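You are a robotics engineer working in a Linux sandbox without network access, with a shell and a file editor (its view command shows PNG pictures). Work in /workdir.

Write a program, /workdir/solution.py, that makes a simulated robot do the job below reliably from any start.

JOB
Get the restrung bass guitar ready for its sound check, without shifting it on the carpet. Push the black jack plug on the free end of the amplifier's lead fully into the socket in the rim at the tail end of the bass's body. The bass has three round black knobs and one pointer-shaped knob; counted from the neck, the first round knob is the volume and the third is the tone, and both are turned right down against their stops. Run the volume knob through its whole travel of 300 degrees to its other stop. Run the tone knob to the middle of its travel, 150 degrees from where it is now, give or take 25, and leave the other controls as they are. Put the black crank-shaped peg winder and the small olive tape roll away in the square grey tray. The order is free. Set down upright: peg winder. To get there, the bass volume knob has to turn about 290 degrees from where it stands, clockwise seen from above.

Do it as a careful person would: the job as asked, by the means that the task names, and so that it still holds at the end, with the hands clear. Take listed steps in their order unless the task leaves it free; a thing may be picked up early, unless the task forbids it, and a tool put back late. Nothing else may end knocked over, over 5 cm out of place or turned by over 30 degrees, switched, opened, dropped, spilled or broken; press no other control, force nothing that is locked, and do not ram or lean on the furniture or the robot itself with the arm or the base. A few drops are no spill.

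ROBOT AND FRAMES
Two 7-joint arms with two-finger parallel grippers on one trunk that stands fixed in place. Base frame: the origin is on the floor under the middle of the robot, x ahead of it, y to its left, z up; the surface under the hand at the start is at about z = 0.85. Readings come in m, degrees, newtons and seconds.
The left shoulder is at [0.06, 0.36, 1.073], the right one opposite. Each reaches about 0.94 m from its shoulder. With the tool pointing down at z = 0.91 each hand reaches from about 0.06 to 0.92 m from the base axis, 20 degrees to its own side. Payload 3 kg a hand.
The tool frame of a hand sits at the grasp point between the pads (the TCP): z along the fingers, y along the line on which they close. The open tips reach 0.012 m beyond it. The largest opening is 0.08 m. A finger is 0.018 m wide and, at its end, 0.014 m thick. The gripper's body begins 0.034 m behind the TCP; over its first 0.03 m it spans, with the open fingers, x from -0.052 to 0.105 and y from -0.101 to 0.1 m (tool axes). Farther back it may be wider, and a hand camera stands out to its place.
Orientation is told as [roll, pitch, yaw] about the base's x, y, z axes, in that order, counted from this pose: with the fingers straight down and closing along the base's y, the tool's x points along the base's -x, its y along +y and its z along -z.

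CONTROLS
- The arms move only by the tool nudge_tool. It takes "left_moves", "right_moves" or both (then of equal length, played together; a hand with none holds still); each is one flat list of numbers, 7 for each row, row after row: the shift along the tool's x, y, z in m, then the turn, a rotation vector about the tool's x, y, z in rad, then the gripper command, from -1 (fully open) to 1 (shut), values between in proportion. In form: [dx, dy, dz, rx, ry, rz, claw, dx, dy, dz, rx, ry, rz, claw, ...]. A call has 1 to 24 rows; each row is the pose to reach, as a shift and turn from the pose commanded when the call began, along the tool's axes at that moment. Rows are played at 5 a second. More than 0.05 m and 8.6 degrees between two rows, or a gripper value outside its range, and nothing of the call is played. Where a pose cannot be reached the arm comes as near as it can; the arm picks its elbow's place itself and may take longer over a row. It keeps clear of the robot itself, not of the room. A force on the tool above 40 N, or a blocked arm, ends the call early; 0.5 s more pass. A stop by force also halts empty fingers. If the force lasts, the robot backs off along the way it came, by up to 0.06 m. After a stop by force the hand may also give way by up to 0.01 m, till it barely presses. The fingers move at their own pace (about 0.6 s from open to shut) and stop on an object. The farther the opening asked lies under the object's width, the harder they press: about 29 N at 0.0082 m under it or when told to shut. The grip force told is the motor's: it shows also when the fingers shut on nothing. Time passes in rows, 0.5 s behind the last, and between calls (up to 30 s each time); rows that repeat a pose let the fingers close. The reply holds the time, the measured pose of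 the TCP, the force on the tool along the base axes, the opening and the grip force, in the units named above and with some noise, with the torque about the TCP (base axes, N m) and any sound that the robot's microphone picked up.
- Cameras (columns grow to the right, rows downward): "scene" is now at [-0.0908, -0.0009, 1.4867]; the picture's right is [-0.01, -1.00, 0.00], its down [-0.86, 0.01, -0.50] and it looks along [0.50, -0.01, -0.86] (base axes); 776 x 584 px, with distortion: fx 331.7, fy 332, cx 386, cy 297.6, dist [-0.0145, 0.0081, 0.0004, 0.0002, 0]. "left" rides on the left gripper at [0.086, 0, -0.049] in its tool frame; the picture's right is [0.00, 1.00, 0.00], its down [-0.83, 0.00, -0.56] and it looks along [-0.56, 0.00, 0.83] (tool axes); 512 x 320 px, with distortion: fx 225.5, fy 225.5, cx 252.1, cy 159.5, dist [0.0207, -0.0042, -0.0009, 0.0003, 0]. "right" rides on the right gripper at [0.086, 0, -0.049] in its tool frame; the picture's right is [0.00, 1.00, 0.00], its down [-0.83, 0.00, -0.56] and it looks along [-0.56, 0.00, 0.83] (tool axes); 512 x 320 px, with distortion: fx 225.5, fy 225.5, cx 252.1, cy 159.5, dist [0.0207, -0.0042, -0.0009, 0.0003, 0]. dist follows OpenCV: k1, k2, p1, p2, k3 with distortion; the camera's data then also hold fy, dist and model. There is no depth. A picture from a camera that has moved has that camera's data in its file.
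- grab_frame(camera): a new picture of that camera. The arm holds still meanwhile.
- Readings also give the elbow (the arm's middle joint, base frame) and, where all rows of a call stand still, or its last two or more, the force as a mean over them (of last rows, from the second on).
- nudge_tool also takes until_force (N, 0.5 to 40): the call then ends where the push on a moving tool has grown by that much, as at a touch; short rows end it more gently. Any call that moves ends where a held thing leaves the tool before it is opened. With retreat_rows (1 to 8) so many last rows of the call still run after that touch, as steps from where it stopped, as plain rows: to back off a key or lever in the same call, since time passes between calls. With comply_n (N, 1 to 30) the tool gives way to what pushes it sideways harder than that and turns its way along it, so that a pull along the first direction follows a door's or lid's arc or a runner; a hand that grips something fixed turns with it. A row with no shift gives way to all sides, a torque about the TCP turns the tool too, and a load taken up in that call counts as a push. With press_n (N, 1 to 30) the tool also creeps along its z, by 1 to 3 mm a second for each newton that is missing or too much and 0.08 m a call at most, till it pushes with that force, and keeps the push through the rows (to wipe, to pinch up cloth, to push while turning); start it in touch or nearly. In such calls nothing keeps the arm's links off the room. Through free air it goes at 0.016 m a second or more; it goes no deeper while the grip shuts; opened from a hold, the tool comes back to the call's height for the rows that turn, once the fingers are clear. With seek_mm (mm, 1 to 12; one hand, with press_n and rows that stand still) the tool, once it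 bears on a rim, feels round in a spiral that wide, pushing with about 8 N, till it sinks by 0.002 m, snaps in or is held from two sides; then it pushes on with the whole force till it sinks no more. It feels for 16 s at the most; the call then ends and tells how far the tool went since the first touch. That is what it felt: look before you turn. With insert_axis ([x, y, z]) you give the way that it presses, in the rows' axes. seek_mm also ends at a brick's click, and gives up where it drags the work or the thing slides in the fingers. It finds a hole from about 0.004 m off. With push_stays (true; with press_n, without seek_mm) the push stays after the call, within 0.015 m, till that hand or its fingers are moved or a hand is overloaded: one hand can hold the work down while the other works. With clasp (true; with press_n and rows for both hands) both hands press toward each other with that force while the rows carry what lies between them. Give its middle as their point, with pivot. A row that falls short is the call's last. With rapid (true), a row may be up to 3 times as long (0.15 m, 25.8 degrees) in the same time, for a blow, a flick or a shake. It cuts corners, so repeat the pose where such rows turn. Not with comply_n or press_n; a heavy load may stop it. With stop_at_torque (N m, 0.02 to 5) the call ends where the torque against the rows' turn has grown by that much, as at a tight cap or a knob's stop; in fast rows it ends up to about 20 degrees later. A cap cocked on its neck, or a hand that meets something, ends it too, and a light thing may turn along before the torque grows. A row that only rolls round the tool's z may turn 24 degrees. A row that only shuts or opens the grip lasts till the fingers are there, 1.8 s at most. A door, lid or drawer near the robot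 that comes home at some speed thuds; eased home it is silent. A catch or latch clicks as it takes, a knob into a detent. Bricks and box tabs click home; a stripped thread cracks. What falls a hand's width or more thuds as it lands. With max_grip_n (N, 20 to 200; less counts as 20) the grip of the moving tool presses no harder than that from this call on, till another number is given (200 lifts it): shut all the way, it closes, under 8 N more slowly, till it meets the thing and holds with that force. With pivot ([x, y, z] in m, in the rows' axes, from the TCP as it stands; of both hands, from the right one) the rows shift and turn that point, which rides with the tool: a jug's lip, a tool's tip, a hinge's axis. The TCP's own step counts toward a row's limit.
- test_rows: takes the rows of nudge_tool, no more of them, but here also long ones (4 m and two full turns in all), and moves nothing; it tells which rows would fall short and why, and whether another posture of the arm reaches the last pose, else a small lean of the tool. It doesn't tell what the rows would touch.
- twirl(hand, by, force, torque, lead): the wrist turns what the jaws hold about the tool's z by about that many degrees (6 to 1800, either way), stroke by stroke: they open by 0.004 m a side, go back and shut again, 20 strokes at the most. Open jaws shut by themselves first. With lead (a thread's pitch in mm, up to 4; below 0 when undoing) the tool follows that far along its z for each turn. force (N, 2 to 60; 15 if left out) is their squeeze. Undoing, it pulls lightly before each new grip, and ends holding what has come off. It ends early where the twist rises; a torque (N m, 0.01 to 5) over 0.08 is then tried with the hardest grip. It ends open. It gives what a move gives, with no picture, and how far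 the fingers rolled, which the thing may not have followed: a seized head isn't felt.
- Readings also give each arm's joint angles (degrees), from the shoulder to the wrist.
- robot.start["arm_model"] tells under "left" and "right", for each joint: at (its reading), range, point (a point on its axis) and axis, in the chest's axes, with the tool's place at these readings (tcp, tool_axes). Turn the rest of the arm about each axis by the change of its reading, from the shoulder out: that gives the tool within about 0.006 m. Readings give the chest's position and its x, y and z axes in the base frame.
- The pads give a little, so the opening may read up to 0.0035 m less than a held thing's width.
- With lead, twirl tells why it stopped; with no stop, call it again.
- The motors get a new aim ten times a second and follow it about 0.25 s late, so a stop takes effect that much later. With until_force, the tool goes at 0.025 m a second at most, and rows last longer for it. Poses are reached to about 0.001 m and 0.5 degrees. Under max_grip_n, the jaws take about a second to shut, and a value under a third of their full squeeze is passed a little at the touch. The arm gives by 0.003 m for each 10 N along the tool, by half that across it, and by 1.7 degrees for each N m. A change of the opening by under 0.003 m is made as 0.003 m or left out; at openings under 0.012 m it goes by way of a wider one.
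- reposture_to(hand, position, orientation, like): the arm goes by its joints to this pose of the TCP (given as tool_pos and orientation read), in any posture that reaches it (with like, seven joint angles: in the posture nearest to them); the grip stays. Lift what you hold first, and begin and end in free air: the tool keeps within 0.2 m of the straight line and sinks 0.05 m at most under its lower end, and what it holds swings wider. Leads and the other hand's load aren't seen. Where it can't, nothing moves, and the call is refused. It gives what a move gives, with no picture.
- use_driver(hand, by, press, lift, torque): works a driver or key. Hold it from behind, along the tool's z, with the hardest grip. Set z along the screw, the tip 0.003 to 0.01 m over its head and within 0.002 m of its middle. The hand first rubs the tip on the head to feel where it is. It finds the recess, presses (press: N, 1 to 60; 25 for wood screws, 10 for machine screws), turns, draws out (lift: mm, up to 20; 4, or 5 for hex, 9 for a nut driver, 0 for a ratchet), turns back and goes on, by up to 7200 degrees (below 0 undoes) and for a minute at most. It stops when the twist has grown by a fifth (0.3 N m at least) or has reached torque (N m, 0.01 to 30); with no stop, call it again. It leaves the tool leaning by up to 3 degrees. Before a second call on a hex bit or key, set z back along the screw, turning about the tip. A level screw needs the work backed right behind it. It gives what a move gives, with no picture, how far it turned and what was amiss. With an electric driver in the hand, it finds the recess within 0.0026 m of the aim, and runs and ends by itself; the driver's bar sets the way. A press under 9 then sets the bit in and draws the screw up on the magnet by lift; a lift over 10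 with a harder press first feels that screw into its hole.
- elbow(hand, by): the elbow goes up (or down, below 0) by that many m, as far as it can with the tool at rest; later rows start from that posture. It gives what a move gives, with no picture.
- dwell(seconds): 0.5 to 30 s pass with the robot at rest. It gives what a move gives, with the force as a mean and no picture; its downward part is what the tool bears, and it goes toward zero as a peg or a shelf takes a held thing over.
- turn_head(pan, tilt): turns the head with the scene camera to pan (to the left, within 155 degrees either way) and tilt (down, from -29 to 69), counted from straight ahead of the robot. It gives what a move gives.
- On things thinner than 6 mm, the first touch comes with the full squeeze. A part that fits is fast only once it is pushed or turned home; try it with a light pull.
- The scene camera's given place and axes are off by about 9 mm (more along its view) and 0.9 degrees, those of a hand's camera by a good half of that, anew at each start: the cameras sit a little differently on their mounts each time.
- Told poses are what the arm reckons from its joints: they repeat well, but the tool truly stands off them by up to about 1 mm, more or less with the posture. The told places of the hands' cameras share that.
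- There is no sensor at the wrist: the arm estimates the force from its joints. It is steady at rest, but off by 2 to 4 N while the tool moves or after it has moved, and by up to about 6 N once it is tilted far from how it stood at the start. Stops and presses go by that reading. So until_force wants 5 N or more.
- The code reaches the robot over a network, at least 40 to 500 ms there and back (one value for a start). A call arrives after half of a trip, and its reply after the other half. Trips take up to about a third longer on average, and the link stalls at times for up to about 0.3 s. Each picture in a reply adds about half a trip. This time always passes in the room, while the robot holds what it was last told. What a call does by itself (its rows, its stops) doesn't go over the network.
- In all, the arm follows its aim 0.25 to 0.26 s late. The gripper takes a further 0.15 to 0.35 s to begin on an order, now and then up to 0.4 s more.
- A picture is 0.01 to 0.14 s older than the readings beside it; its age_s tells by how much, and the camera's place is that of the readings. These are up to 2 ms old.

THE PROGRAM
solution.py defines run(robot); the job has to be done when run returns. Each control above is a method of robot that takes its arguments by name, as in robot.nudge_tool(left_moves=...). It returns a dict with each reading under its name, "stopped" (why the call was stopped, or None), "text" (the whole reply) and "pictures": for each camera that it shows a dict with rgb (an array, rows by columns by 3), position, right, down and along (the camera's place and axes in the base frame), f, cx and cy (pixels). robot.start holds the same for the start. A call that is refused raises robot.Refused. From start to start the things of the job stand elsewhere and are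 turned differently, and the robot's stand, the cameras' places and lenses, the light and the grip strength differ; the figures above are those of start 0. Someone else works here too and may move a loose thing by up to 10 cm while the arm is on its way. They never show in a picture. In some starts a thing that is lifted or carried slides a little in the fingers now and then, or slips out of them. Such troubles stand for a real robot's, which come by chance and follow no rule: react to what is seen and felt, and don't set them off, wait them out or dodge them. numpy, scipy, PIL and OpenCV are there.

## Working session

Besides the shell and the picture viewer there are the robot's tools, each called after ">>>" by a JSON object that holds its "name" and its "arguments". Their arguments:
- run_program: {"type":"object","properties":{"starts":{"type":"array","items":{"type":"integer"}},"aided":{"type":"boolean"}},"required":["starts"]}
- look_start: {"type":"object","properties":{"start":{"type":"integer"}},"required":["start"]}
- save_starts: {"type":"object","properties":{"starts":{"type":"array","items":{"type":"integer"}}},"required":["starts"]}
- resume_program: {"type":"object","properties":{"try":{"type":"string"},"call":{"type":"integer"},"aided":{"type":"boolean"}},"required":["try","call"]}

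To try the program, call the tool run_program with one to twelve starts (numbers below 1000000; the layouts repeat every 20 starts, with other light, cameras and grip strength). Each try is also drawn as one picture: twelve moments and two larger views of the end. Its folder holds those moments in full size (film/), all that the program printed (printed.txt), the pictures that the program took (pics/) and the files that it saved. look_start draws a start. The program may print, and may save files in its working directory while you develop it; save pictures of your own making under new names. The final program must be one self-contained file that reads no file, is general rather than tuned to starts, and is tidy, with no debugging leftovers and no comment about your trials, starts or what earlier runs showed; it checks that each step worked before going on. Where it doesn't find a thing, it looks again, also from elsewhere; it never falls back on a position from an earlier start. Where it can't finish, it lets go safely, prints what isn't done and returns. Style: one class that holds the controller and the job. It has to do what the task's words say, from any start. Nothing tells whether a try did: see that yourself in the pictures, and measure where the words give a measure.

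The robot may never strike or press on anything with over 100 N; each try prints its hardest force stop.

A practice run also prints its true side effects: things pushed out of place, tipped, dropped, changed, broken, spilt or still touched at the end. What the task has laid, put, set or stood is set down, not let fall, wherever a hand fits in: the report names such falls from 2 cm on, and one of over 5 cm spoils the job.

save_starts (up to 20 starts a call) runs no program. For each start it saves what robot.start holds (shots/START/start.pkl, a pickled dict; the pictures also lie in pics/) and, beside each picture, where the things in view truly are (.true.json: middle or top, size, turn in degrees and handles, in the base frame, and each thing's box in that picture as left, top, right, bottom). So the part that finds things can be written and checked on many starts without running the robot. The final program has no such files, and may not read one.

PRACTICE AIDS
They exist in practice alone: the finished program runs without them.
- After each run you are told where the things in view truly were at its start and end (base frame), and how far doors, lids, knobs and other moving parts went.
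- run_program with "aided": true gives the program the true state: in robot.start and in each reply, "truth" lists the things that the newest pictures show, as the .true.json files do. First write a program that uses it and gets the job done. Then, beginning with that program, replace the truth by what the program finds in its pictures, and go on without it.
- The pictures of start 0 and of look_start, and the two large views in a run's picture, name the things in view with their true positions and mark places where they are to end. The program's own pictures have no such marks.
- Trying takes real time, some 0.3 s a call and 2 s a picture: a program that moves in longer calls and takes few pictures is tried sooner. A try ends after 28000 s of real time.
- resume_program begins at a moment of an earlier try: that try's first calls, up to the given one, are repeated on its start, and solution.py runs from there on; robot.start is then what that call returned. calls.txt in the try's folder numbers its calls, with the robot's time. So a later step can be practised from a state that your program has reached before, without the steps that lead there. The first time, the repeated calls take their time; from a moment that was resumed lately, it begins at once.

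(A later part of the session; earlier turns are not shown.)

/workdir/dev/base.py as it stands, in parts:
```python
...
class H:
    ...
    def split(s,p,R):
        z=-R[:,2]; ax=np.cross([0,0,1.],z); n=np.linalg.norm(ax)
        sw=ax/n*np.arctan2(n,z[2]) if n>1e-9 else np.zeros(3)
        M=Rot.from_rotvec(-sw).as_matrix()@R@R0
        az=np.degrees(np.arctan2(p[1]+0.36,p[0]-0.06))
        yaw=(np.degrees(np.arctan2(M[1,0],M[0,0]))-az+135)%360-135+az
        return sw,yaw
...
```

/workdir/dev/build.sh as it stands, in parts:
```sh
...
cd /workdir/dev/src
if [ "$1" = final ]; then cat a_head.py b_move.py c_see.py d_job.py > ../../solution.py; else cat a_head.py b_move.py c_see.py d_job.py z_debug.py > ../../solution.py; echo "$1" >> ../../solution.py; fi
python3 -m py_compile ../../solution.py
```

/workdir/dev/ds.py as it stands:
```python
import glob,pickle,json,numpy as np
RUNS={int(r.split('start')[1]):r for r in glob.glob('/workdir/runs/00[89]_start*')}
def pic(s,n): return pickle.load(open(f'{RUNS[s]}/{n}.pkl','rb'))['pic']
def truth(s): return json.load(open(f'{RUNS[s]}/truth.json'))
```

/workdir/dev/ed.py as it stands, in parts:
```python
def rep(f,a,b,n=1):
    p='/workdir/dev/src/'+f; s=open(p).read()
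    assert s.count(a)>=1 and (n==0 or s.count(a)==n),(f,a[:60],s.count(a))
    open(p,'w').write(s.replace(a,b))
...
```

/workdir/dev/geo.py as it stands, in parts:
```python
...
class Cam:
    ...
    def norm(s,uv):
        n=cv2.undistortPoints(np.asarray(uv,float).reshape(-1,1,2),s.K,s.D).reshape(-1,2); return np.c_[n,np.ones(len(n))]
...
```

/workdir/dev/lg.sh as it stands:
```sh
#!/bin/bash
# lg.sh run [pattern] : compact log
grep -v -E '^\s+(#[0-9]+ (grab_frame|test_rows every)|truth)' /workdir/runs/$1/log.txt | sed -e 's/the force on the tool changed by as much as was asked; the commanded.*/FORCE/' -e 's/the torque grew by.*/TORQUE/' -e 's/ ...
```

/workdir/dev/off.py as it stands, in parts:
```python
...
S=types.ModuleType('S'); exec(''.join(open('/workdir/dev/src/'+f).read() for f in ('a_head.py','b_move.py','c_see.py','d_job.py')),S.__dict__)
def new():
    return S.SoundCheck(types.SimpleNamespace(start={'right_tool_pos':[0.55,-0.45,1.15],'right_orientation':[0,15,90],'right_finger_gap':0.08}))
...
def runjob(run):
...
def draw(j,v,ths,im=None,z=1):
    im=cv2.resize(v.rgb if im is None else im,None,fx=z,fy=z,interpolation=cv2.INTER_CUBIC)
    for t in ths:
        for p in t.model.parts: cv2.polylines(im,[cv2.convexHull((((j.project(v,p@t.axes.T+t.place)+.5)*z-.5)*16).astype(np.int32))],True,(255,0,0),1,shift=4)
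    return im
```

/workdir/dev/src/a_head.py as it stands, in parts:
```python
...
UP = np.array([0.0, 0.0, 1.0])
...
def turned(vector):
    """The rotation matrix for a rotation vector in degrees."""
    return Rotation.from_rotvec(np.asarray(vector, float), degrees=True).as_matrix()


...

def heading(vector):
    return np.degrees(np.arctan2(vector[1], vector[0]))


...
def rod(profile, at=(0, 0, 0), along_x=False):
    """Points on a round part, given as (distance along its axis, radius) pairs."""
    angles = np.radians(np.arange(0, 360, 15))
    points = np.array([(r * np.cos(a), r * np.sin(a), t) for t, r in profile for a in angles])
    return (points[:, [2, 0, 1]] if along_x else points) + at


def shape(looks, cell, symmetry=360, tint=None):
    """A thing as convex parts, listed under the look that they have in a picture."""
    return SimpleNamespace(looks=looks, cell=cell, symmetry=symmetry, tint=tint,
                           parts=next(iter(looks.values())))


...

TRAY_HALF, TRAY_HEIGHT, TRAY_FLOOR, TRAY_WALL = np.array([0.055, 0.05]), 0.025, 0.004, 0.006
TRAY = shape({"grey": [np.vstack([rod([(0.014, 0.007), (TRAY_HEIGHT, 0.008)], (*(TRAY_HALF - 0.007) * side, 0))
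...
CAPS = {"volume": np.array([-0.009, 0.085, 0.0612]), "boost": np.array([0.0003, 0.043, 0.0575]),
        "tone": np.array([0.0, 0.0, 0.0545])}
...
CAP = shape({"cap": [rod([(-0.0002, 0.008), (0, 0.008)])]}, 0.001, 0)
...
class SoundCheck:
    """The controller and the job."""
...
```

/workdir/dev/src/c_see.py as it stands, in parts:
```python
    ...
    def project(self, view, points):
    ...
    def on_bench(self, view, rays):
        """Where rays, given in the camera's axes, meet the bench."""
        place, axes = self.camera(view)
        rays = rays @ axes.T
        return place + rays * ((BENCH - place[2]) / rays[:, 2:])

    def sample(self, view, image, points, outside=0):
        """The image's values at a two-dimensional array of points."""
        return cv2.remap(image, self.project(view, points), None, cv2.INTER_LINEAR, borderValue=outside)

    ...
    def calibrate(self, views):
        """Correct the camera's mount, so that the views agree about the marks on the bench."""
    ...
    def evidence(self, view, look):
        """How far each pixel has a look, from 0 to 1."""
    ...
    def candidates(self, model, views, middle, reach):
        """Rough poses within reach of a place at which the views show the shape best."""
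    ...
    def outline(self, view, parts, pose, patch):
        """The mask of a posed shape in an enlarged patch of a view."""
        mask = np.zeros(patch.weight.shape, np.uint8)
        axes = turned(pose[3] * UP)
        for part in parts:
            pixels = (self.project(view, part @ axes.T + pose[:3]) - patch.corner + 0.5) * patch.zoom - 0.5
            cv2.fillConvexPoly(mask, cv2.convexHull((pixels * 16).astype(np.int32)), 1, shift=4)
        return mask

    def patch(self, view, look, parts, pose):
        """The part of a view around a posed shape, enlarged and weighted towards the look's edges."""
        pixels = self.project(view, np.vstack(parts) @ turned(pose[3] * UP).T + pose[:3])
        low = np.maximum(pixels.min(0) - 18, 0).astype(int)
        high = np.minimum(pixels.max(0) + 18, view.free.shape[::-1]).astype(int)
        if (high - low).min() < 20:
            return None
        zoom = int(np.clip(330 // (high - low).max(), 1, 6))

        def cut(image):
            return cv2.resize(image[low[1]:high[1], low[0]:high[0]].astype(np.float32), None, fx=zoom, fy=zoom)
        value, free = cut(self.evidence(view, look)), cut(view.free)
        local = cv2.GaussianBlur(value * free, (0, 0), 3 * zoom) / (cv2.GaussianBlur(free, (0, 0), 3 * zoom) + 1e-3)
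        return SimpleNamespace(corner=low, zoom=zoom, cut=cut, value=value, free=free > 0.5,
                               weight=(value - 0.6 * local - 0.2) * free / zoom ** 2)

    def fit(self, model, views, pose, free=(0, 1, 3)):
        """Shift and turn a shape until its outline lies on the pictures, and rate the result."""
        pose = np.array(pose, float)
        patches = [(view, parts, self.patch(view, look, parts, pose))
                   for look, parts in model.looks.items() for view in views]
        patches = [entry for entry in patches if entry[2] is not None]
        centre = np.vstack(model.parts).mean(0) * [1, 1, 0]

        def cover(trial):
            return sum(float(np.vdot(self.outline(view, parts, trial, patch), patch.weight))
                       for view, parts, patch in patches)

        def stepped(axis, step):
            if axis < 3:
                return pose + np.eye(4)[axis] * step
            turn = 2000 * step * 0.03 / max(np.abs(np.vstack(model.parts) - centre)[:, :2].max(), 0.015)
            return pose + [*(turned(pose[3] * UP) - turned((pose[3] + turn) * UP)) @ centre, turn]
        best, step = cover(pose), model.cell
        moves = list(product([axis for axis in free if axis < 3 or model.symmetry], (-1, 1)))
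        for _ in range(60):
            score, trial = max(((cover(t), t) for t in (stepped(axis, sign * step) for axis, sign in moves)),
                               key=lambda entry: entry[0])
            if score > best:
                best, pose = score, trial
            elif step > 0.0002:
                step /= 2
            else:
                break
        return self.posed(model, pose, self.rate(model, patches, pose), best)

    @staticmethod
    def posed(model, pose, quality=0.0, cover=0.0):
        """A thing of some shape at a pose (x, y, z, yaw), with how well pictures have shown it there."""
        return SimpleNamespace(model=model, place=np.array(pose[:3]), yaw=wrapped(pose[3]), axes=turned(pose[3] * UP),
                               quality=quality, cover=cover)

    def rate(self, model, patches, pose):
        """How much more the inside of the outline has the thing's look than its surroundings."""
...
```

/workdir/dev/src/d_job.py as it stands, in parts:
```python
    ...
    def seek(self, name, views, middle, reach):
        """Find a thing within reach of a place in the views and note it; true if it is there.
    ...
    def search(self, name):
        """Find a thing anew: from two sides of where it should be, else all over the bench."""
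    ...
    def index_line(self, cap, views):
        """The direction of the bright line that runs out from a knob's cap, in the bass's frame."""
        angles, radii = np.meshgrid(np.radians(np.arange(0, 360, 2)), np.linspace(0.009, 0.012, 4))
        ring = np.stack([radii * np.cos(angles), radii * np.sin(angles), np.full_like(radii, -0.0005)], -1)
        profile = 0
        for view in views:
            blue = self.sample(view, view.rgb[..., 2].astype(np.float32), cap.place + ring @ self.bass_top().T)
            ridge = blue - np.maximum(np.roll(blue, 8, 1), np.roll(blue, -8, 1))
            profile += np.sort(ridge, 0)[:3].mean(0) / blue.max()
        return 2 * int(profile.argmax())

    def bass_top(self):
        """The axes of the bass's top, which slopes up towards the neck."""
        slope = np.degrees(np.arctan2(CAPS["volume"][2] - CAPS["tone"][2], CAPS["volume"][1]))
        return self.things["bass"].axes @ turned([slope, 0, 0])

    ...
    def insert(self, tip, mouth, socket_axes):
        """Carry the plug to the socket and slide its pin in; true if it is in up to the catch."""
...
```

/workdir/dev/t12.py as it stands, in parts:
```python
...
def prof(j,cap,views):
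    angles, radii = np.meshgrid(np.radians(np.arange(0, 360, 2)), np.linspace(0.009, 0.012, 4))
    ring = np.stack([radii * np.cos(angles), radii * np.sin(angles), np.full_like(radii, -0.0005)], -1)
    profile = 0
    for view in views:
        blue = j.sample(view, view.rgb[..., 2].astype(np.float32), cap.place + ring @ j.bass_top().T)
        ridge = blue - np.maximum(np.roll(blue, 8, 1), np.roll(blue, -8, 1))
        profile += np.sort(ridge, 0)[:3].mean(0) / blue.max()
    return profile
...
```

```bash
cd /workdir/dev; W=140 ./lg.sh 016_start74 | sed -n '20,62p'; grep -n "grab" ../runs/016_start74/log.txt | sed -n '20,30p' | cut -c1-40 | tr '\n' ' '; cat > t13.py <<'E'
from off import *
import sys
run=sys.argv[1]
j,V,sv=runjob(run); last=[]; ims=[]
for l in open(f'/workdir/runs/{run}/log.txt'):
    m=re.match(r'\s+#(\d+) grab',l)
    if m: last.append(int(m[1]))
    if 'read_knobs' in l and len(ims)<12:
        caps={n:S.SoundCheck.posed(S.CAP,(*eval(p),0)) for n,p in re.findall(r'(\w+): ?Thing\((\[.*?\])',l)}
        yaw=S.heading(caps['volume'].place-caps['tone'].place)-S.heading(S.CAPS['volume'])
        j.things['bass']=j.posed(S.KNOBS,(*caps['tone'].place[:2],0.85,yaw))
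        for k in last[-2:]:
            for n,c in caps.items():
                g=np.moveaxis(np.mgrid[-100:100,-100:100,:1],0,-1)[:,:,0]*0.00018
                im=j.sample(V[k],V[k].rgb,c.place+g@j.bass_top().T).copy()
                for r in (0.009,0.012): cv2.circle(im,(100,100),int(r/0.00018),(255,0,0),1)
                ims.append(im)
import PIL.Image
PIL.Image.fromarray(np.vstack([np.hstack(ims[:6]),np.hstack(ims[6:12])])).save('/tmp/m.png')
E
rm -f /tmp/m.png; python3 t13.py 016_start74
```

```text
   18.6 grasps([winder]) -> [Plan({'cost': 0.134,'pitch': 0,'yaw': 93.423})]
   #13 r [0.4144,-0.7366,0.9597] [0.2,0.1,0.0] F[-0.4,-1.4,1.0] M0.05 gap 0.08  
   30.2 still_there([tape]) -> True
           = Thing([0.4143,-0.7376,0.85] 0 q0.97 c297)
   #15 r [0.4142,-0.7379,0.8892] [0.2,0.1,0.0] F[2.5,-1.2,0.5] M0.03 gap 0.043  
   #17 r [0.4136,-0.7363,0.9599] [-0.3,-0.1,0.0] F[2.8,-0.6,0.9] M-0.1 gap 0.043  
   34.4 take([tape]) -> False
           = Thing([0.4143,-0.7376,0.85] 0 q0.97 c297)
   34.4 stow([tape]) -> None
   #18 r [0.4148,-0.7379,0.9899] [-0.2,-0.1,0.0] F[0.8,0.9,1.3] M-0.11 gap 0.08  
   #20 r [0.4143,-0.7378,0.9901] [0.1,-0.3,59.9] F[-0.2,-1.2,-0.6] M-0.02 gap 0.08  
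   38.9 seek([tape]) -> True
           = Thing([0.3372,-0.7973,0.85] 0 q0.69 c333)
   38.9 search([tape]) -> None
   38.9 grasps([tape]) -> [Plan({'cost': 0.447,'pitch': 0,'yaw': 345.0})]
   38.9 grasps([winder]) -> [Plan({'cost': 0.134,'pitch': 0,'yaw': 93.423})]
   #23 r [0.3366,-0.7975,0.9598] [-0.2,0.1,-15.0] F[2.9,1.3,-0.7] M-0.03 gap 0.08  
   43.5 still_there([tape]) -> True
           = Thing([0.3379,-0.7974,0.85] 0 q0.91 c282)
   #25 r [0.3379,-0.7971,0.8896] [0.1,-0.2,-15.0] F[1.0,-1.9,-0.1] M0.0 gap 0.043  
   #27 r [0.3386,-0.7971,0.865] [-0.1,0.2,-15.0] F[1.3,-2.5,1.7] M0.05 gap 0.043 {'until_force': 8} 
   #28 r [0.3386,-0.797,0.8651] [-0.1,0.2,-15.0] F[1.4,-2.4,1.8] M0.05 gap 0.0261 {'max_grip_n': 20} 
   49.3 take([tape]) -> True
           = Thing([0.3379,-0.7974,0.85] 0 q0.91 c282)
   #29 r [0.3381,-0.7971,0.9003] [0.0,0.2,-15.0] F[2.9,0.2,0.0] M0.06 gap 0.0261  
   #31 r [0.4267,-0.5669,0.8992] [-0.1,-0.1,-33.8] F[1.0,-0.5,0.2] M-0.02 gap 0.0261  
   54.4 seek([tray]) -> True
           = Thing([0.4129,-0.5649,0.85] 147 q0.97 c5966)
   54.4 still_there([tray]) -> False
           = Thing([0.4129,-0.5649,0.85] 147 q0.97 c5966)
   #34 r [0.4236,-0.5501,0.9009] [-0.1,0.1,56.3] F[2.1,-1.2,0.0] M-0.11 gap 0.0261  
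   59.0 seek([tray]) -> True
           = Thing([0.4049,-0.558,0.85] 146 q0.93 c7526)
   59.0 still_there([tray]) -> False
           = Thing([0.4049,-0.558,0.85] 146 q0.93 c7526)
   #37 r [0.4157,-0.5422,0.9005] [0.3,-0.2,56.6] F[0.7,-1.2,0.0] M0.03 gap 0.0261  
   61.2 still_there([tray]) -> True
           = Thing([0.4049,-0.5584,0.85] 146 q0.92 c7862)
   #39 r [0.4141,-0.5433,0.8826] [-0.1,0.1,56.1] F[1.2,-0.2,1.1] M-0.01 gap 0.0261  
   #40 r [0.4157,-0.543,0.8686] [-0.1,0.2,56.5] F[0.9,0.1,0.9] M0.1 gap 0.0261 {'until_force': 7} stopped in row 5 (right hand): FORCE
   #41 r [0.4157,-0.5431,0.8686] [-0.1,0.2,56.5] F[1.0,0.1,0.7] M0.11 gap 0.035  
   #42 r [0.4158,-0.5426,0.9031] [-0.1,0.1,56.5] F[1.8,-0.4,-0.3] M-0.17 gap 0.035  
   68.1 stow([tape]) -> None
136:   #65 grab_frame  139:   #67 grab_frame  147:   #69 grab_frame  151:   #72 grab_frame  193:   #110 grab_frame  197:   #113 grab_frame  210:   #123 grab_frame  214:   #126 grab_frame  218:   #128 grab_frame  222:   #131 grab_frame  228:   #134 grab_frame  
```

View /tmp/m.png

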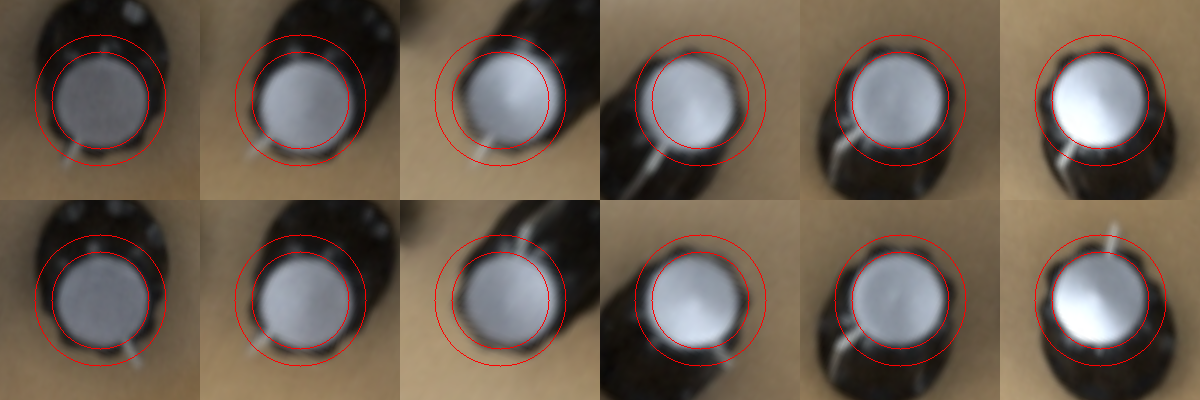

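```bash
cd /workdir/dev; cat > t14.py <<'E'
from off import *
import sys
from multiprocessing import Pool
def one(run):
    j,V,sv=runjob(run); m0=j.mount.copy(); n0=sum(len(m[1]) for m in j.matches)
    def inl():
        return sum((np.linalg.norm((j.on_bench(a,p)-j.on_bench(b,q))[:,:2],axis=1)<0.0012).sum() for a,p,b,q in j.matches)
    i0=inl()
    more=[V[k] for k in list(V)[5:] if V[k].place[2]>1.0][:7]
    j.calibrate(more); m1=j.mount
    f=lambda m:np.round(np.r_[m[:3]*1000,m[3:]],2).tolist()
    return '%s n%d/%d %s -> n%d/%d %s'%(run,i0,n0,f(m0),inl(),sum(len(m[1]) for m in j.matches),f(m1))
if __name__=='__main__':
    runs=[f.split('/')[-2] for f in sorted(glob.glob('/workdir/runs/01[36]*/log.txt'))]
    with Pool(2) as P:
        for r in P.map(one,runs): print(r)
E
time python3 t14.py; cat ../runs/016_start74/pics/003_right.json
```

```text
013_start42 n79/255 [2.94, -5.05, -14.63, -0.03, 0.03, -0.4] -> n254/922 [3.6, -4.7, -14.22, 0.03, -0.05, -0.41]
013_start43 n209/346 [3.22, -1.34, 12.37, -0.26, -0.01, -0.01] -> n511/934 [3.22, -1.16, 12.29, -0.24, -0.01, -0.0]
013_start44 n242/415 [4.59, 1.75, -5.15, -0.1, 0.16, 0.07] -> n486/985 [3.99, 1.04, -4.76, -0.2, 0.23, 0.09]
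013_start45 n133/320 [4.61, -5.53, -4.98, 0.35, 0.46, 0.3] -> n309/901 [3.95, -5.74, -5.17, 0.33, 0.54, 0.31]
013_start46 n284/399 [4.51, -1.57, -0.39, 0.35, -0.45, -0.02] -> n605/1038 [4.41, -2.23, -0.23, 0.27, -0.44, -0.02]
013_start47 n130/312 [1.17, 3.32, 3.8, -0.7, 0.11, -0.42] -> n245/856 [1.81, 4.42, 3.89, -0.54, 0.04, -0.44]
013_start48 n321/453 [0.36, 0.55, 0.94, 0.08, 0.19, 0.56] -> n741/1233 [0.11, 0.8, 0.87, 0.12, 0.21, 0.57]
013_start49 n154/341 [0.09, 1.66, -2.65, 0.43, -0.06, 0.19] -> n266/807 [0.32, 1.54, -2.76, 0.41, -0.08, 0.18]
016_start55 n89/288 [-6.24, 4.9, 2.32, 0.17, 0.22, -0.54] -> n317/911 [-5.45, 3.61, 2.08, -0.01, 0.12, -0.52]
016_start61 n166/400 [1.23, 0.75, -5.71, -0.46, -0.22, -0.08] -> n1017/1504 [1.63, 0.57, -6.3, -0.47, -0.28, -0.07]
016_start67 n299/435 [-5.27, 0.32, -3.52, 0.05, 0.36, 0.06] -> n528/1029 [-5.25, 0.99, -3.65, 0.14, 0.35, 0.07]
016_start71 n150/299 [3.58, 1.35, -4.12, -0.57, 0.11, -0.9] -> n333/872 [3.28, 1.84, -4.05, -0.51, 0.14, -0.9]
016_start72 n193/342 [2.37, -1.52, 5.76, -0.02, 0.16, -0.03] -> n449/891 [2.17, -1.8, 5.81, -0.06, 0.19, -0.02]
016_start74 n264/463 [-1.97, 3.51, -4.8, 0.44, -0.22, -0.36] -> n504/1089 [-3.14, 2.72, -4.61, 0.33, -0.09, -0.32]
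016_start78 n271/383 [0.55, 0.05, 3.25, -0.28, -0.69, 0.21] -> n551/973 [0.31, 0.63, 3.0, -0.2, -0.67, 0.21]
016_start79 n110/274 [2.51, -5.58, -14.89, -0.44, 0.28, -0.09] -> n152/655 [2.22, -5.54, -15.14, -0.44, 0.31, -0.1]
{"position": [0.3224, -0.659, 1.2235], "right": [0.0028, 1.0, -0.0016], "down": [0.913, -0.0019, 0.4081], "along": [0.4081, -0.0026, -0.913], "f": 225.5, "cx": 252.1, "cy": 159.5, "fy": 225.5, "dist": [0.0207, -0.0042, -0.0009, 0.0003, 0], "model": "radial", "age_s": 0.033}
real	0m30.022s
user	0m57.490s
sys	0m1.392s
```

```bash
cd /workdir/dev; cat > t15.py <<'E'
from off import *
import PIL.Image
j,V,sv=runjob('016_start74'); rows=[]
for k,pose in ((32,(0.4129,-0.5649,0.85,147)),(35,(0.4049,-0.558,0.85,146))):
    v=V[k]; t=j.posed(S.TRAY,pose); tt=j.posed(S.TRAY,(0.412,-0.557,0.85,147))
    e=(j.evidence(v,'grey')*255*(0.5+0.5*v.free)).astype(np.uint8)
    rows.append(np.hstack([draw(j,v,[t]),draw(j,v,[tt],np.dstack([e]*3))]))
PIL.Image.fromarray(np.vstack(rows)).save('/tmp/m.png')
E
rm -f /tmp/m.png; python3 t15.py
```

```text
(no output)
```

View /tmp/m.png

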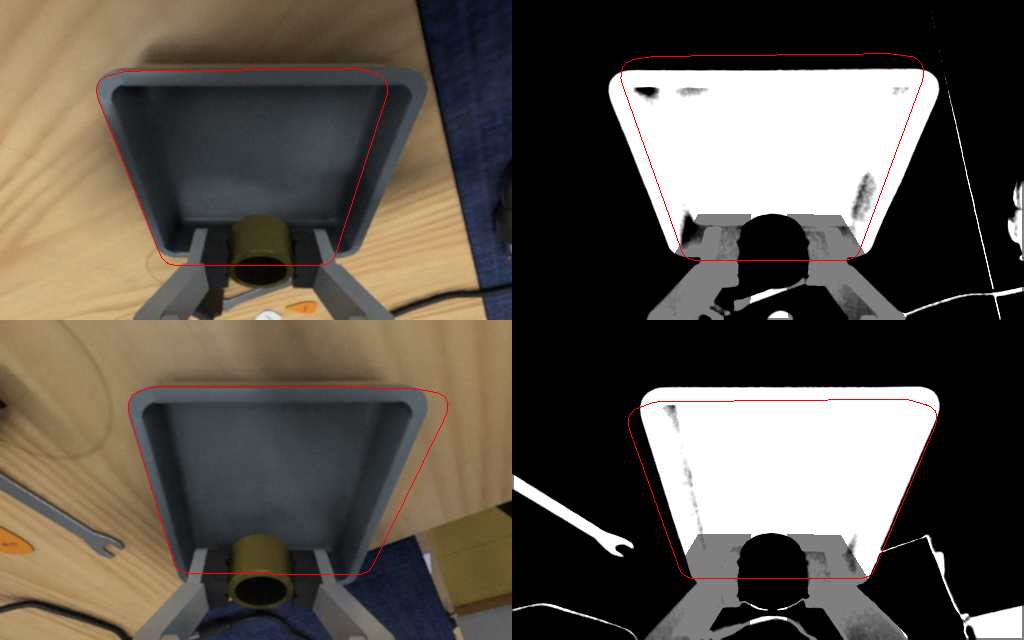

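```bash
cd /workdir/dev; for s in 78 79 67 61 72 74 71 55; do echo "$s $(grep -A1 -E '(seek|still_there)\(\[tray' ../runs/016_start$s/log.txt | grep Thing | sed -E 's/.*\] (-?[0-9]+) q([0-9.]+) c([0-9]+).*/\1:\2/' | tr '\n' ' ') true $(grep -m1 -o 'grey \[[^]]*\] [-0-9.]*' ../runs/016_start$s/log.txt)"; done; cat > t15.py <<'E'
from off import *
j,V,sv=runjob('016_start74')
for vs,mid,reach in ((sv,(0.55,-0.6,0.85),0.4),([V[32]],(0.412,-0.557,0.85),0.14),([V[35]],(0.412,-0.557,0.85),0.14)):
    print()
    for p in j.candidates(S.TRAY,vs,np.array(mid),reach)+[np.array([0.412,-0.557,0.85,57])]:
        t=j.fit(S.TRAY,vs,p); print(np.round(p,3),np.round(t.place,4),round(t.yaw),round(t.quality,3),round(t.cover))
E
python3 t15.py
```

```text
78 -6:0.98 -6:0.74 -6:0.74 -5:0.92 -6:0.90 -6:0.89  true grey [0.464, -0.646, 0.862] -6.0
79 147:0.98 148:0.70 148:0.70 148:0.92 148:0.93 148:0.89  true grey [0.405, -0.536, 0.862] -32.0
67 10:0.98 10:0.98 10:0.94 10:0.75 10:0.92  true grey [0.5, -0.775, 0.862] -170.0
61 164:0.94 164:0.88 164:0.87 164:0.90 164:0.81  true grey [0.361, -0.426, 0.862] -16.0
72 69:0.94 69:0.90 69:0.89 69:0.97 69:0.88  true grey [0.356, -0.457, 0.862] 69.0
74 56:0.96 147:0.97 147:0.97 146:0.93 146:0.93 146:0.92 57:0.89 57:0.93 57:0.87  true grey [0.412, -0.557, 0.862] -123.0
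71 92:0.99 92:0.79 92:0.90 92:0.89 93:0.83  true grey [0.416, -0.532, 0.862] 92.0
55 81:0.96 81:0.82 81:0.92 81:0.91 81:0.85  true grey [0.434, -0.553, 0.862] -99.0

[ 0.412 -0.558  0.85  60.   ] [ 0.4114 -0.5567  0.85  ] 56 0.965 4130
[  0.412  -0.558   0.85  150.   ] [ 0.412  -0.5569  0.85  ] 152 0.75 3490
[ 0.214 -0.426  0.85  15.   ] [ 0.2069 -0.4226  0.85  ] 3 0.291 1120
[  0.208  -0.432   0.85  120.   ] [ 0.2099 -0.4185  0.85  ] 95 0.242 1149
[ 0.412 -0.557  0.85  57.   ] [ 0.4112 -0.5566  0.85  ] 57 0.964 4127

[ 0.4   -0.545  0.85  30.   ] [ 0.412  -0.5574  0.85  ] 57 0.716 8113
[  0.418  -0.551   0.85  150.   ] [ 0.4186 -0.5564  0.85  ] 147 0.45 7113
[ 0.4   -0.545  0.85  90.   ] [ 0.4118 -0.5578  0.85  ] 57 0.72 8129
[ 0.394 -0.599  0.85  90.   ] [ 0.4116 -0.5581  0.85  ] 57 0.927 6036
[ 0.412 -0.557  0.85  57.   ] [ 0.4116 -0.5578  0.85  ] 57 0.725 8118

[  0.412  -0.557   0.85  150.   ] [ 0.4049 -0.5581  0.85  ] 146 0.897 7313
[ 0.4   -0.563  0.85  90.   ] [ 0.4112 -0.5562  0.85  ] 56 0.676 7507
[ 0.406 -0.575  0.85  30.   ] [ 0.4112 -0.5562  0.85  ] 57 0.679 7508
[ 0.382 -0.521  0.85  30.   ] [ 0.409  -0.5548  0.85  ] 57 0.932 5977
[ 0.412 -0.557  0.85  57.   ] [ 0.4112 -0.5562  0.85  ] 57 0.68 7508
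```

```bash
cd /workdir/dev; cat > t16.py <<'E'
from off import *
from itertools import product
def mk(hx,hy,h,r=0.008):
    half=np.array([hx,hy])
    return S.shape({"grey":[np.vstack([S.rod([(0.014,r-0.001),(h,r)],(*(half-r+0.001)*s,0)) for s in product((-1,1),repeat=2)])]},0.006,180)
data=[]
for s in (78,79,67,74,71,55):
    run='016_start%d'%s; j,V,sv=runjob(run); txt=open(f'/workdir/runs/{run}/log.txt').read()
    m=re.search(r'grey (\[[^]]*\]) ([-0-9.]*)',txt); p=eval(m[1]); pose=(p[0],p[1],0.85,float(m[2]))
    ks=[int(x) for x in re.findall(r'#(\d+) grab_frame \n(?:.*truth.*\n)?(?:.*seek.*\n.*\n)?.*still_there\(\[tray',txt)]
    data.append((j,[V[k] for k in ks],pose)); print(run,ks)
for hx,hy,h in [(0.055,0.05,0.025),(0.056,0.051,0.025),(0.057,0.052,0.025),(0.055,0.05,0.027),(0.056,0.051,0.027),(0.056,0.05,0.025),(0.055,0.051,0.025)]:
    M=mk(hx,hy,h); r=[j.fit(M,[v],pose) for j,vs,pose in data for v in vs]
    print(hx,hy,h,round(sum(t.cover for t in r)),np.round([t.quality for t in r],2))
E
python3 t16.py
```

```text
016_start78 [22, 42]
016_start79 [22, 42]
016_start67 [32, 52]
016_start74 [32, 35, 38, 58]
016_start71 [22, 42]
016_start55 [22, 42]
0.055 0.05 0.025 75330 [0.67 0.79 0.63 0.83 0.94 0.74 0.73 0.68 0.74 0.87 0.66 0.77 0.78 0.81]
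0.056 0.051 0.025 75629 [0.68 0.79 0.65 0.79 0.92 0.73 0.9  0.92 0.95 0.91 0.66 0.79 0.93 0.83]
0.057 0.052 0.025 73858 [0.69 0.79 0.65 0.8  0.9  0.75 0.92 0.93 0.94 0.9  0.68 0.78 0.91 0.83]
0.055 0.05 0.027 74975 [0.67 0.79 0.61 0.79 0.92 0.71 0.9  0.92 0.93 0.9  0.66 0.79 0.91 0.82]
0.056 0.051 0.027 72876 [0.66 0.79 0.61 0.8  0.89 0.71 0.9  0.91 0.93 0.9  0.68 0.78 0.9  0.83]
0.056 0.05 0.025 75683 [0.65 0.8  0.65 0.81 0.93 0.73 0.91 0.7  0.75 0.87 0.69 0.78 0.93 0.82]
0.055 0.051 0.025 75298 [0.69 0.77 0.63 0.8  0.93 0.75 0.72 0.91 0.95 0.92 0.66 0.78 0.79 0.81]
```

```bash
cd /workdir/dev; cat ed.py; cat > /tmp/e1.py <<'E'
import sys; sys.path.insert(0,'/workdir/dev')
from ed import *
A,B,C,D=['/workdir/dev/src/'+f for f in ('a_head.py','b_move.py','c_see.py','d_job.py')]
def R(f,a,b):
    s=open(f).read(); assert s.count(a)==1,(a,s.count(a)); open(f,'w').write(s.replace(a,b))
def M(f,name,new):
    import re
    s=open(f).read(); m=re.search(r'^    def %s\(.*?(?=^    (def |# |@)|^def |\Z)'%name,s,re.S|re.M); assert m,name
    tail=re.search(r'\n*\Z',m[0])[0]
    open(f,'w').write(s[:m.start()]+new.strip('\n')+tail+s[m.end():])
E
cp /tmp/e1.py e1.py; cat > /tmp/p.py <<'E'
from e1 import *
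R(A,'np.array([0.055, 0.05]), 0.025','np.array([0.0555, 0.0505]), 0.025')
R(C,'''    def fit(self, model, views, pose, free=(0, 1, 3)):
        """Shift and turn a shape until its outline lies on the pictures, and rate the result."""
        pose = np.array(pose, float)
''','''    def fit(self, model, views, pose, free=(0, 1, 3), rounds=2):
        """Shift and turn a shape until its outline lies on the pictures, and rate the result."""
        pose = start = np.array(pose, float)
''')
R(C,'''        centre = np.vstack(model.parts).mean(0) * [1, 1, 0]
''','''        corners = np.vstack(model.parts)
        centre = corners.mean(0) * [1, 1, 0]
''')
R(C,'''            turn = 2000 * step * 0.03 / max(np.abs(np.vstack(model.parts) - centre)[:, :2].max(), 0.015)
''','''            turn = np.degrees(step / max(np.abs(corners - centre)[:, :2].max(), 0.015))
''')
R(C,'''        return self.posed(model, pose, self.rate(model, patches, pose), best)
''','''        if rounds > 1 and abs(placed(corners, pose) - placed(corners, start)).max() > 0.003:
            return self.fit(model, views, pose, free, rounds - 1)
        return self.posed(model, pose, self.rate(model, patches, pose), best)
''')
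R(A,'''def heading(vector):''','''def placed(points, pose):
    """Points of a thing that stands at a pose (x, y, z, yaw)."""
    return points @ turned(pose[3] * UP).T + pose[:3]


def heading(vector):''')
R(C,'''        axes = turned(pose[3] * UP)
        for part in parts:
            pixels = (self.project(view, part @ axes.T + pose[:3]) - patch.corner + 0.5) * patch.zoom - 0.5
''','''        for part in parts:
            pixels = (self.project(view, placed(part, pose)) - patch.corner + 0.5) * patch.zoom - 0.5
''')
s=open(C).read(); s=s.replace('np.vstack(parts) @ turned(pose[3] * UP).T + pose[:3]','placed(np.vstack(parts), pose)'); open(C,'w').write(s)
R(D,'''            blue = self.sample(view, view.rgb[..., 2].astype(np.float32), cap.place + ring @ self.bass_top().T)
''','''            middle = self.fit(CAP, [view], (*cap.place, 0)).place
            blue = self.sample(view, view.rgb[..., 2].astype(np.float32), middle + ring @ self.bass_top().T)
''')
E
PYTHONPATH=. python3 /tmp/p.py; sed -i 's/^        blue = j.sample(view, view.rgb\[..., 2\].astype(np.float32), cap.place + ring/        middle=j.fit(S.CAP,[view],(*cap.place,0)).place; blue = j.sample(view, view.rgb[..., 2].astype(np.float32), middle + ring/; s/Pool(4)/Pool(2)/' t12.py; python3 t12.py; python3 t15.py; cat t2.py
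```

```text
def rep(f,a,b,n=1):
    p='/workdir/dev/src/'+f; s=open(p).read()
    assert s.count(a)>=1 and (n==0 or s.count(a)==n),(f,a[:60],s.count(a))
    open(p,'w').write(s.replace(a,b))
def method(f,name,new):
    import re
    p='/workdir/dev/src/'+f; s=open(p).read()
    a=s.index('    def %s('%name); m=re.search(r'\n(    def |    @|    # [A-Z]|\ndef )',s[a+5:]); b=a+5+m.start()+1 if m else len(s)
    open(p,'w').write(s[:a]+new.strip('\n')+('\n\n' if new else '')+s[b:])
013_start42 v 330 0.94/0.06 | b 308 0.67/0.08 | t 330 0.91/0.04 | v  38 0.54/0.07 | b 310 0.77/0.03 | t 178 0.61/0.06 | v  32 0.62/0.05 | b 308 0.82/0.04 | t 178 0.68/0.07
013_start43 v 330 1.15/0.02 | b 310 0.86/0.08 | t 330 0.91/0.10 | v  32 0.69/0.03 | b 310 0.86/0.07 | t 178 0.90/0.01
013_start44 v 330 1.16/0.08 | b 310 0.93/0.04 | t 328 1.05/0.09 | v  30 0.70/0.05 | b 310 0.86/0.05 | t 180 0.92/0.01
013_start45 v 330 1.17/0.07 | b 310 0.73/0.02 | t 330 0.94/0.02 | v  46 0.53/0.07 | b 310 0.68/0.04 | t 178 0.81/0.03 | v  38 0.52/0.07 | b 310 0.71/0.02 | t 178 0.78/0.03
013_start46 v 330 1.27/0.03 | b 310 0.89/0.03 | t 328 0.95/0.10 | v  32 0.82/0.07 | b 310 0.91/-0.02 | t 180 0.98/0.01
013_start47 v 330 1.13/0.08 | b 310 0.77/0.03 | t 330 0.83/0.09 | v  32 0.64/0.09 | b 308 0.88/0.06 | t 180 0.76/0.04
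013_start48 v 330 1.20/0.01 | b 310 0.86/0.04 | t 328 0.96/0.12 | v  32 0.83/0.05 | b 310 0.84/0.07 | t 180 0.92/0.01
013_start49 v 328 1.10/0.05 | b 308 0.83/0.04 | t 328 0.84/0.09 | v  30 0.71/0.05 | b 310 0.78/0.07 | t 182 0.81/0.04
016_start55 v 330 1.29/0.03 | b 310 0.91/0.04 | t 328 0.97/0.12 | v  32 0.91/0.02 | b 310 1.00/0.03 | t 154 0.97/0.01 | v  30 0.84/0.04 | b 310 0.93/-0.00 | t 180 0.90/0.03
016_start61 v 330 1.24/0.02 | b 310 1.07/-0.01 | t 328 1.01/0.04 | v  30 0.86/0.03 | b 310 0.88/0.03 | t 180 1.06/0.07
016_start67 v 330 1.14/0.05 | b 310 0.91/0.03 | t 328 0.94/0.05 | v  32 0.70/0.05 | b 310 0.97/0.04 | t 180 1.01/0.03
016_start71 v 330 1.07/0.07 | b 310 0.92/0.04 | t 328 0.97/0.06 | v  30 0.93/0.06 | b 310 0.72/0.04 | t 180 0.96/0.03
016_start72 v 328 1.17/0.02 | b 310 0.88/0.01 | t 328 0.93/0.09 | v  30 0.82/0.06 | b 310 0.88/0.04 | t 178 0.93/0.02
016_start74 v 330 1.10/0.04 | b 310 0.71/0.04 | t 328 0.92/0.10 | v  30 0.69/0.05 | b 310 0.79/0.03 | t 168 0.81/0.05 | v  30 0.58/0.06 | b 310 0.79/0.04 | t 178 0.79/0.05
016_start78 v 330 1.23/0.01 | b 310 0.84/0.08 | t 328 0.89/0.08 | v  30 0.78/0.05 | b 308 0.91/0.07 | t 180 0.87/0.04
016_start79 v 330 1.17/0.01 | b 310 0.88/0.02 | t 328 0.89/0.11 | v  30 0.82/0.08 | b 310 0.85/0.06 | t 180 0.86/0.03

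[ 0.412 -0.558  0.85  60.   ] [ 0.4116 -0.5567  0.85  ] 57 0.962 4156
[  0.412  -0.558   0.85  150.   ] [ 0.4128 -0.5576  0.85  ] 152 0.765 3481
[ 0.214 -0.426  0.85  15.   ] [ 0.2067 -0.4215  0.85  ] 1 0.294 1130
[  0.214  -0.426   0.85  105.   ] [ 0.2095 -0.4179  0.85  ] 95 0.237 1158
[ 0.412 -0.557  0.85  57.   ] [ 0.4112 -0.557   0.85  ] 56 0.963 4153

[ 0.406 -0.545  0.85  30.   ] [ 0.4128 -0.5572  0.85  ] 57 0.84 8239
[  0.406  -0.569   0.85  150.   ] [ 0.4137 -0.5647  0.85  ] 147 0.673 7260
[ 0.394 -0.551  0.85  90.   ] [ 0.4126 -0.5574  0.85  ] 57 0.832 8242
[ 0.4   -0.605  0.85  90.   ] [ 0.4122 -0.5579  0.85  ] 57 0.777 8215
[ 0.412 -0.557  0.85  57.   ] [ 0.4127 -0.5572  0.85  ] 57 0.84 8239

[ 0.412 -0.551  0.85  60.   ] [ 0.4109 -0.5555  0.85  ] 57 0.82 7609
[  0.394  -0.569   0.85  120.   ] [ 0.4056 -0.5578  0.85  ] 146 0.886 7136
[ 0.394 -0.563  0.85   0.   ] [ 0.4047 -0.5574  0.85  ] -34 0.883 7169
[  0.448  -0.581   0.85  150.   ] [ 0.4049 -0.5574  0.85  ] 146 0.884 7167
[ 0.412 -0.557  0.85  57.   ] [ 0.4109 -0.5555  0.85  ] 56 0.816 7614
from off import *
from multiprocessing import Pool
cv2.setNumThreads(1)
def one(s):
    t=time.time(); j,V,sv=job(s); T=truth(s); o=off(s); out='%d cal %.1fs'%(s,time.time()-t)
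    def rep(n,th,p,y=None,per=360):
        return ' | %s %s %s q%.2f'%(n,((th.place-p)[:2]*1000).round().astype(int).tolist(),'' if y is None else '%.0f'%S.wrapped(th.yaw-y,per),th.quality)
    W=T['peg winder']; y=np.radians(W['yaw']); wp=np.array(W['centre'])+0.015*np.array([np.cos(y),np.sin(y),0])
    mid=[0.58,-0.62,0.85]; t=time.time()
    out+=rep('W',j.find([S.WINDER],sv,mid,0.36),wp,W['yaw'])
    out+=rep('T',j.find([S.TAPE],sv,mid,0.36),np.array(T['olive masking tape roll']['centre']))
    out+=rep('G',j.find([S.TRAY],sv,mid,0.36),np.array(T['grey tray']['centre']),T['grey tray']['yaw'],180)
    out+=rep('K',j.find([S.KNOBS],sv,[0.62,-0.15,0.85],0.25),o+[0.684,-0.1865,0],0)
    out+=rep('P',j.find([S.PLUG],sv,[0.62,-0.38,0.85],0.22),o+[0.5992,-0.3992,0],0)
    
    return out+' %.1fs'%(time.time()-t)
if __name__=='__main__':
    for r in Pool(2).imap(one,sorted(RUNS)): print(r,flush=True)
```

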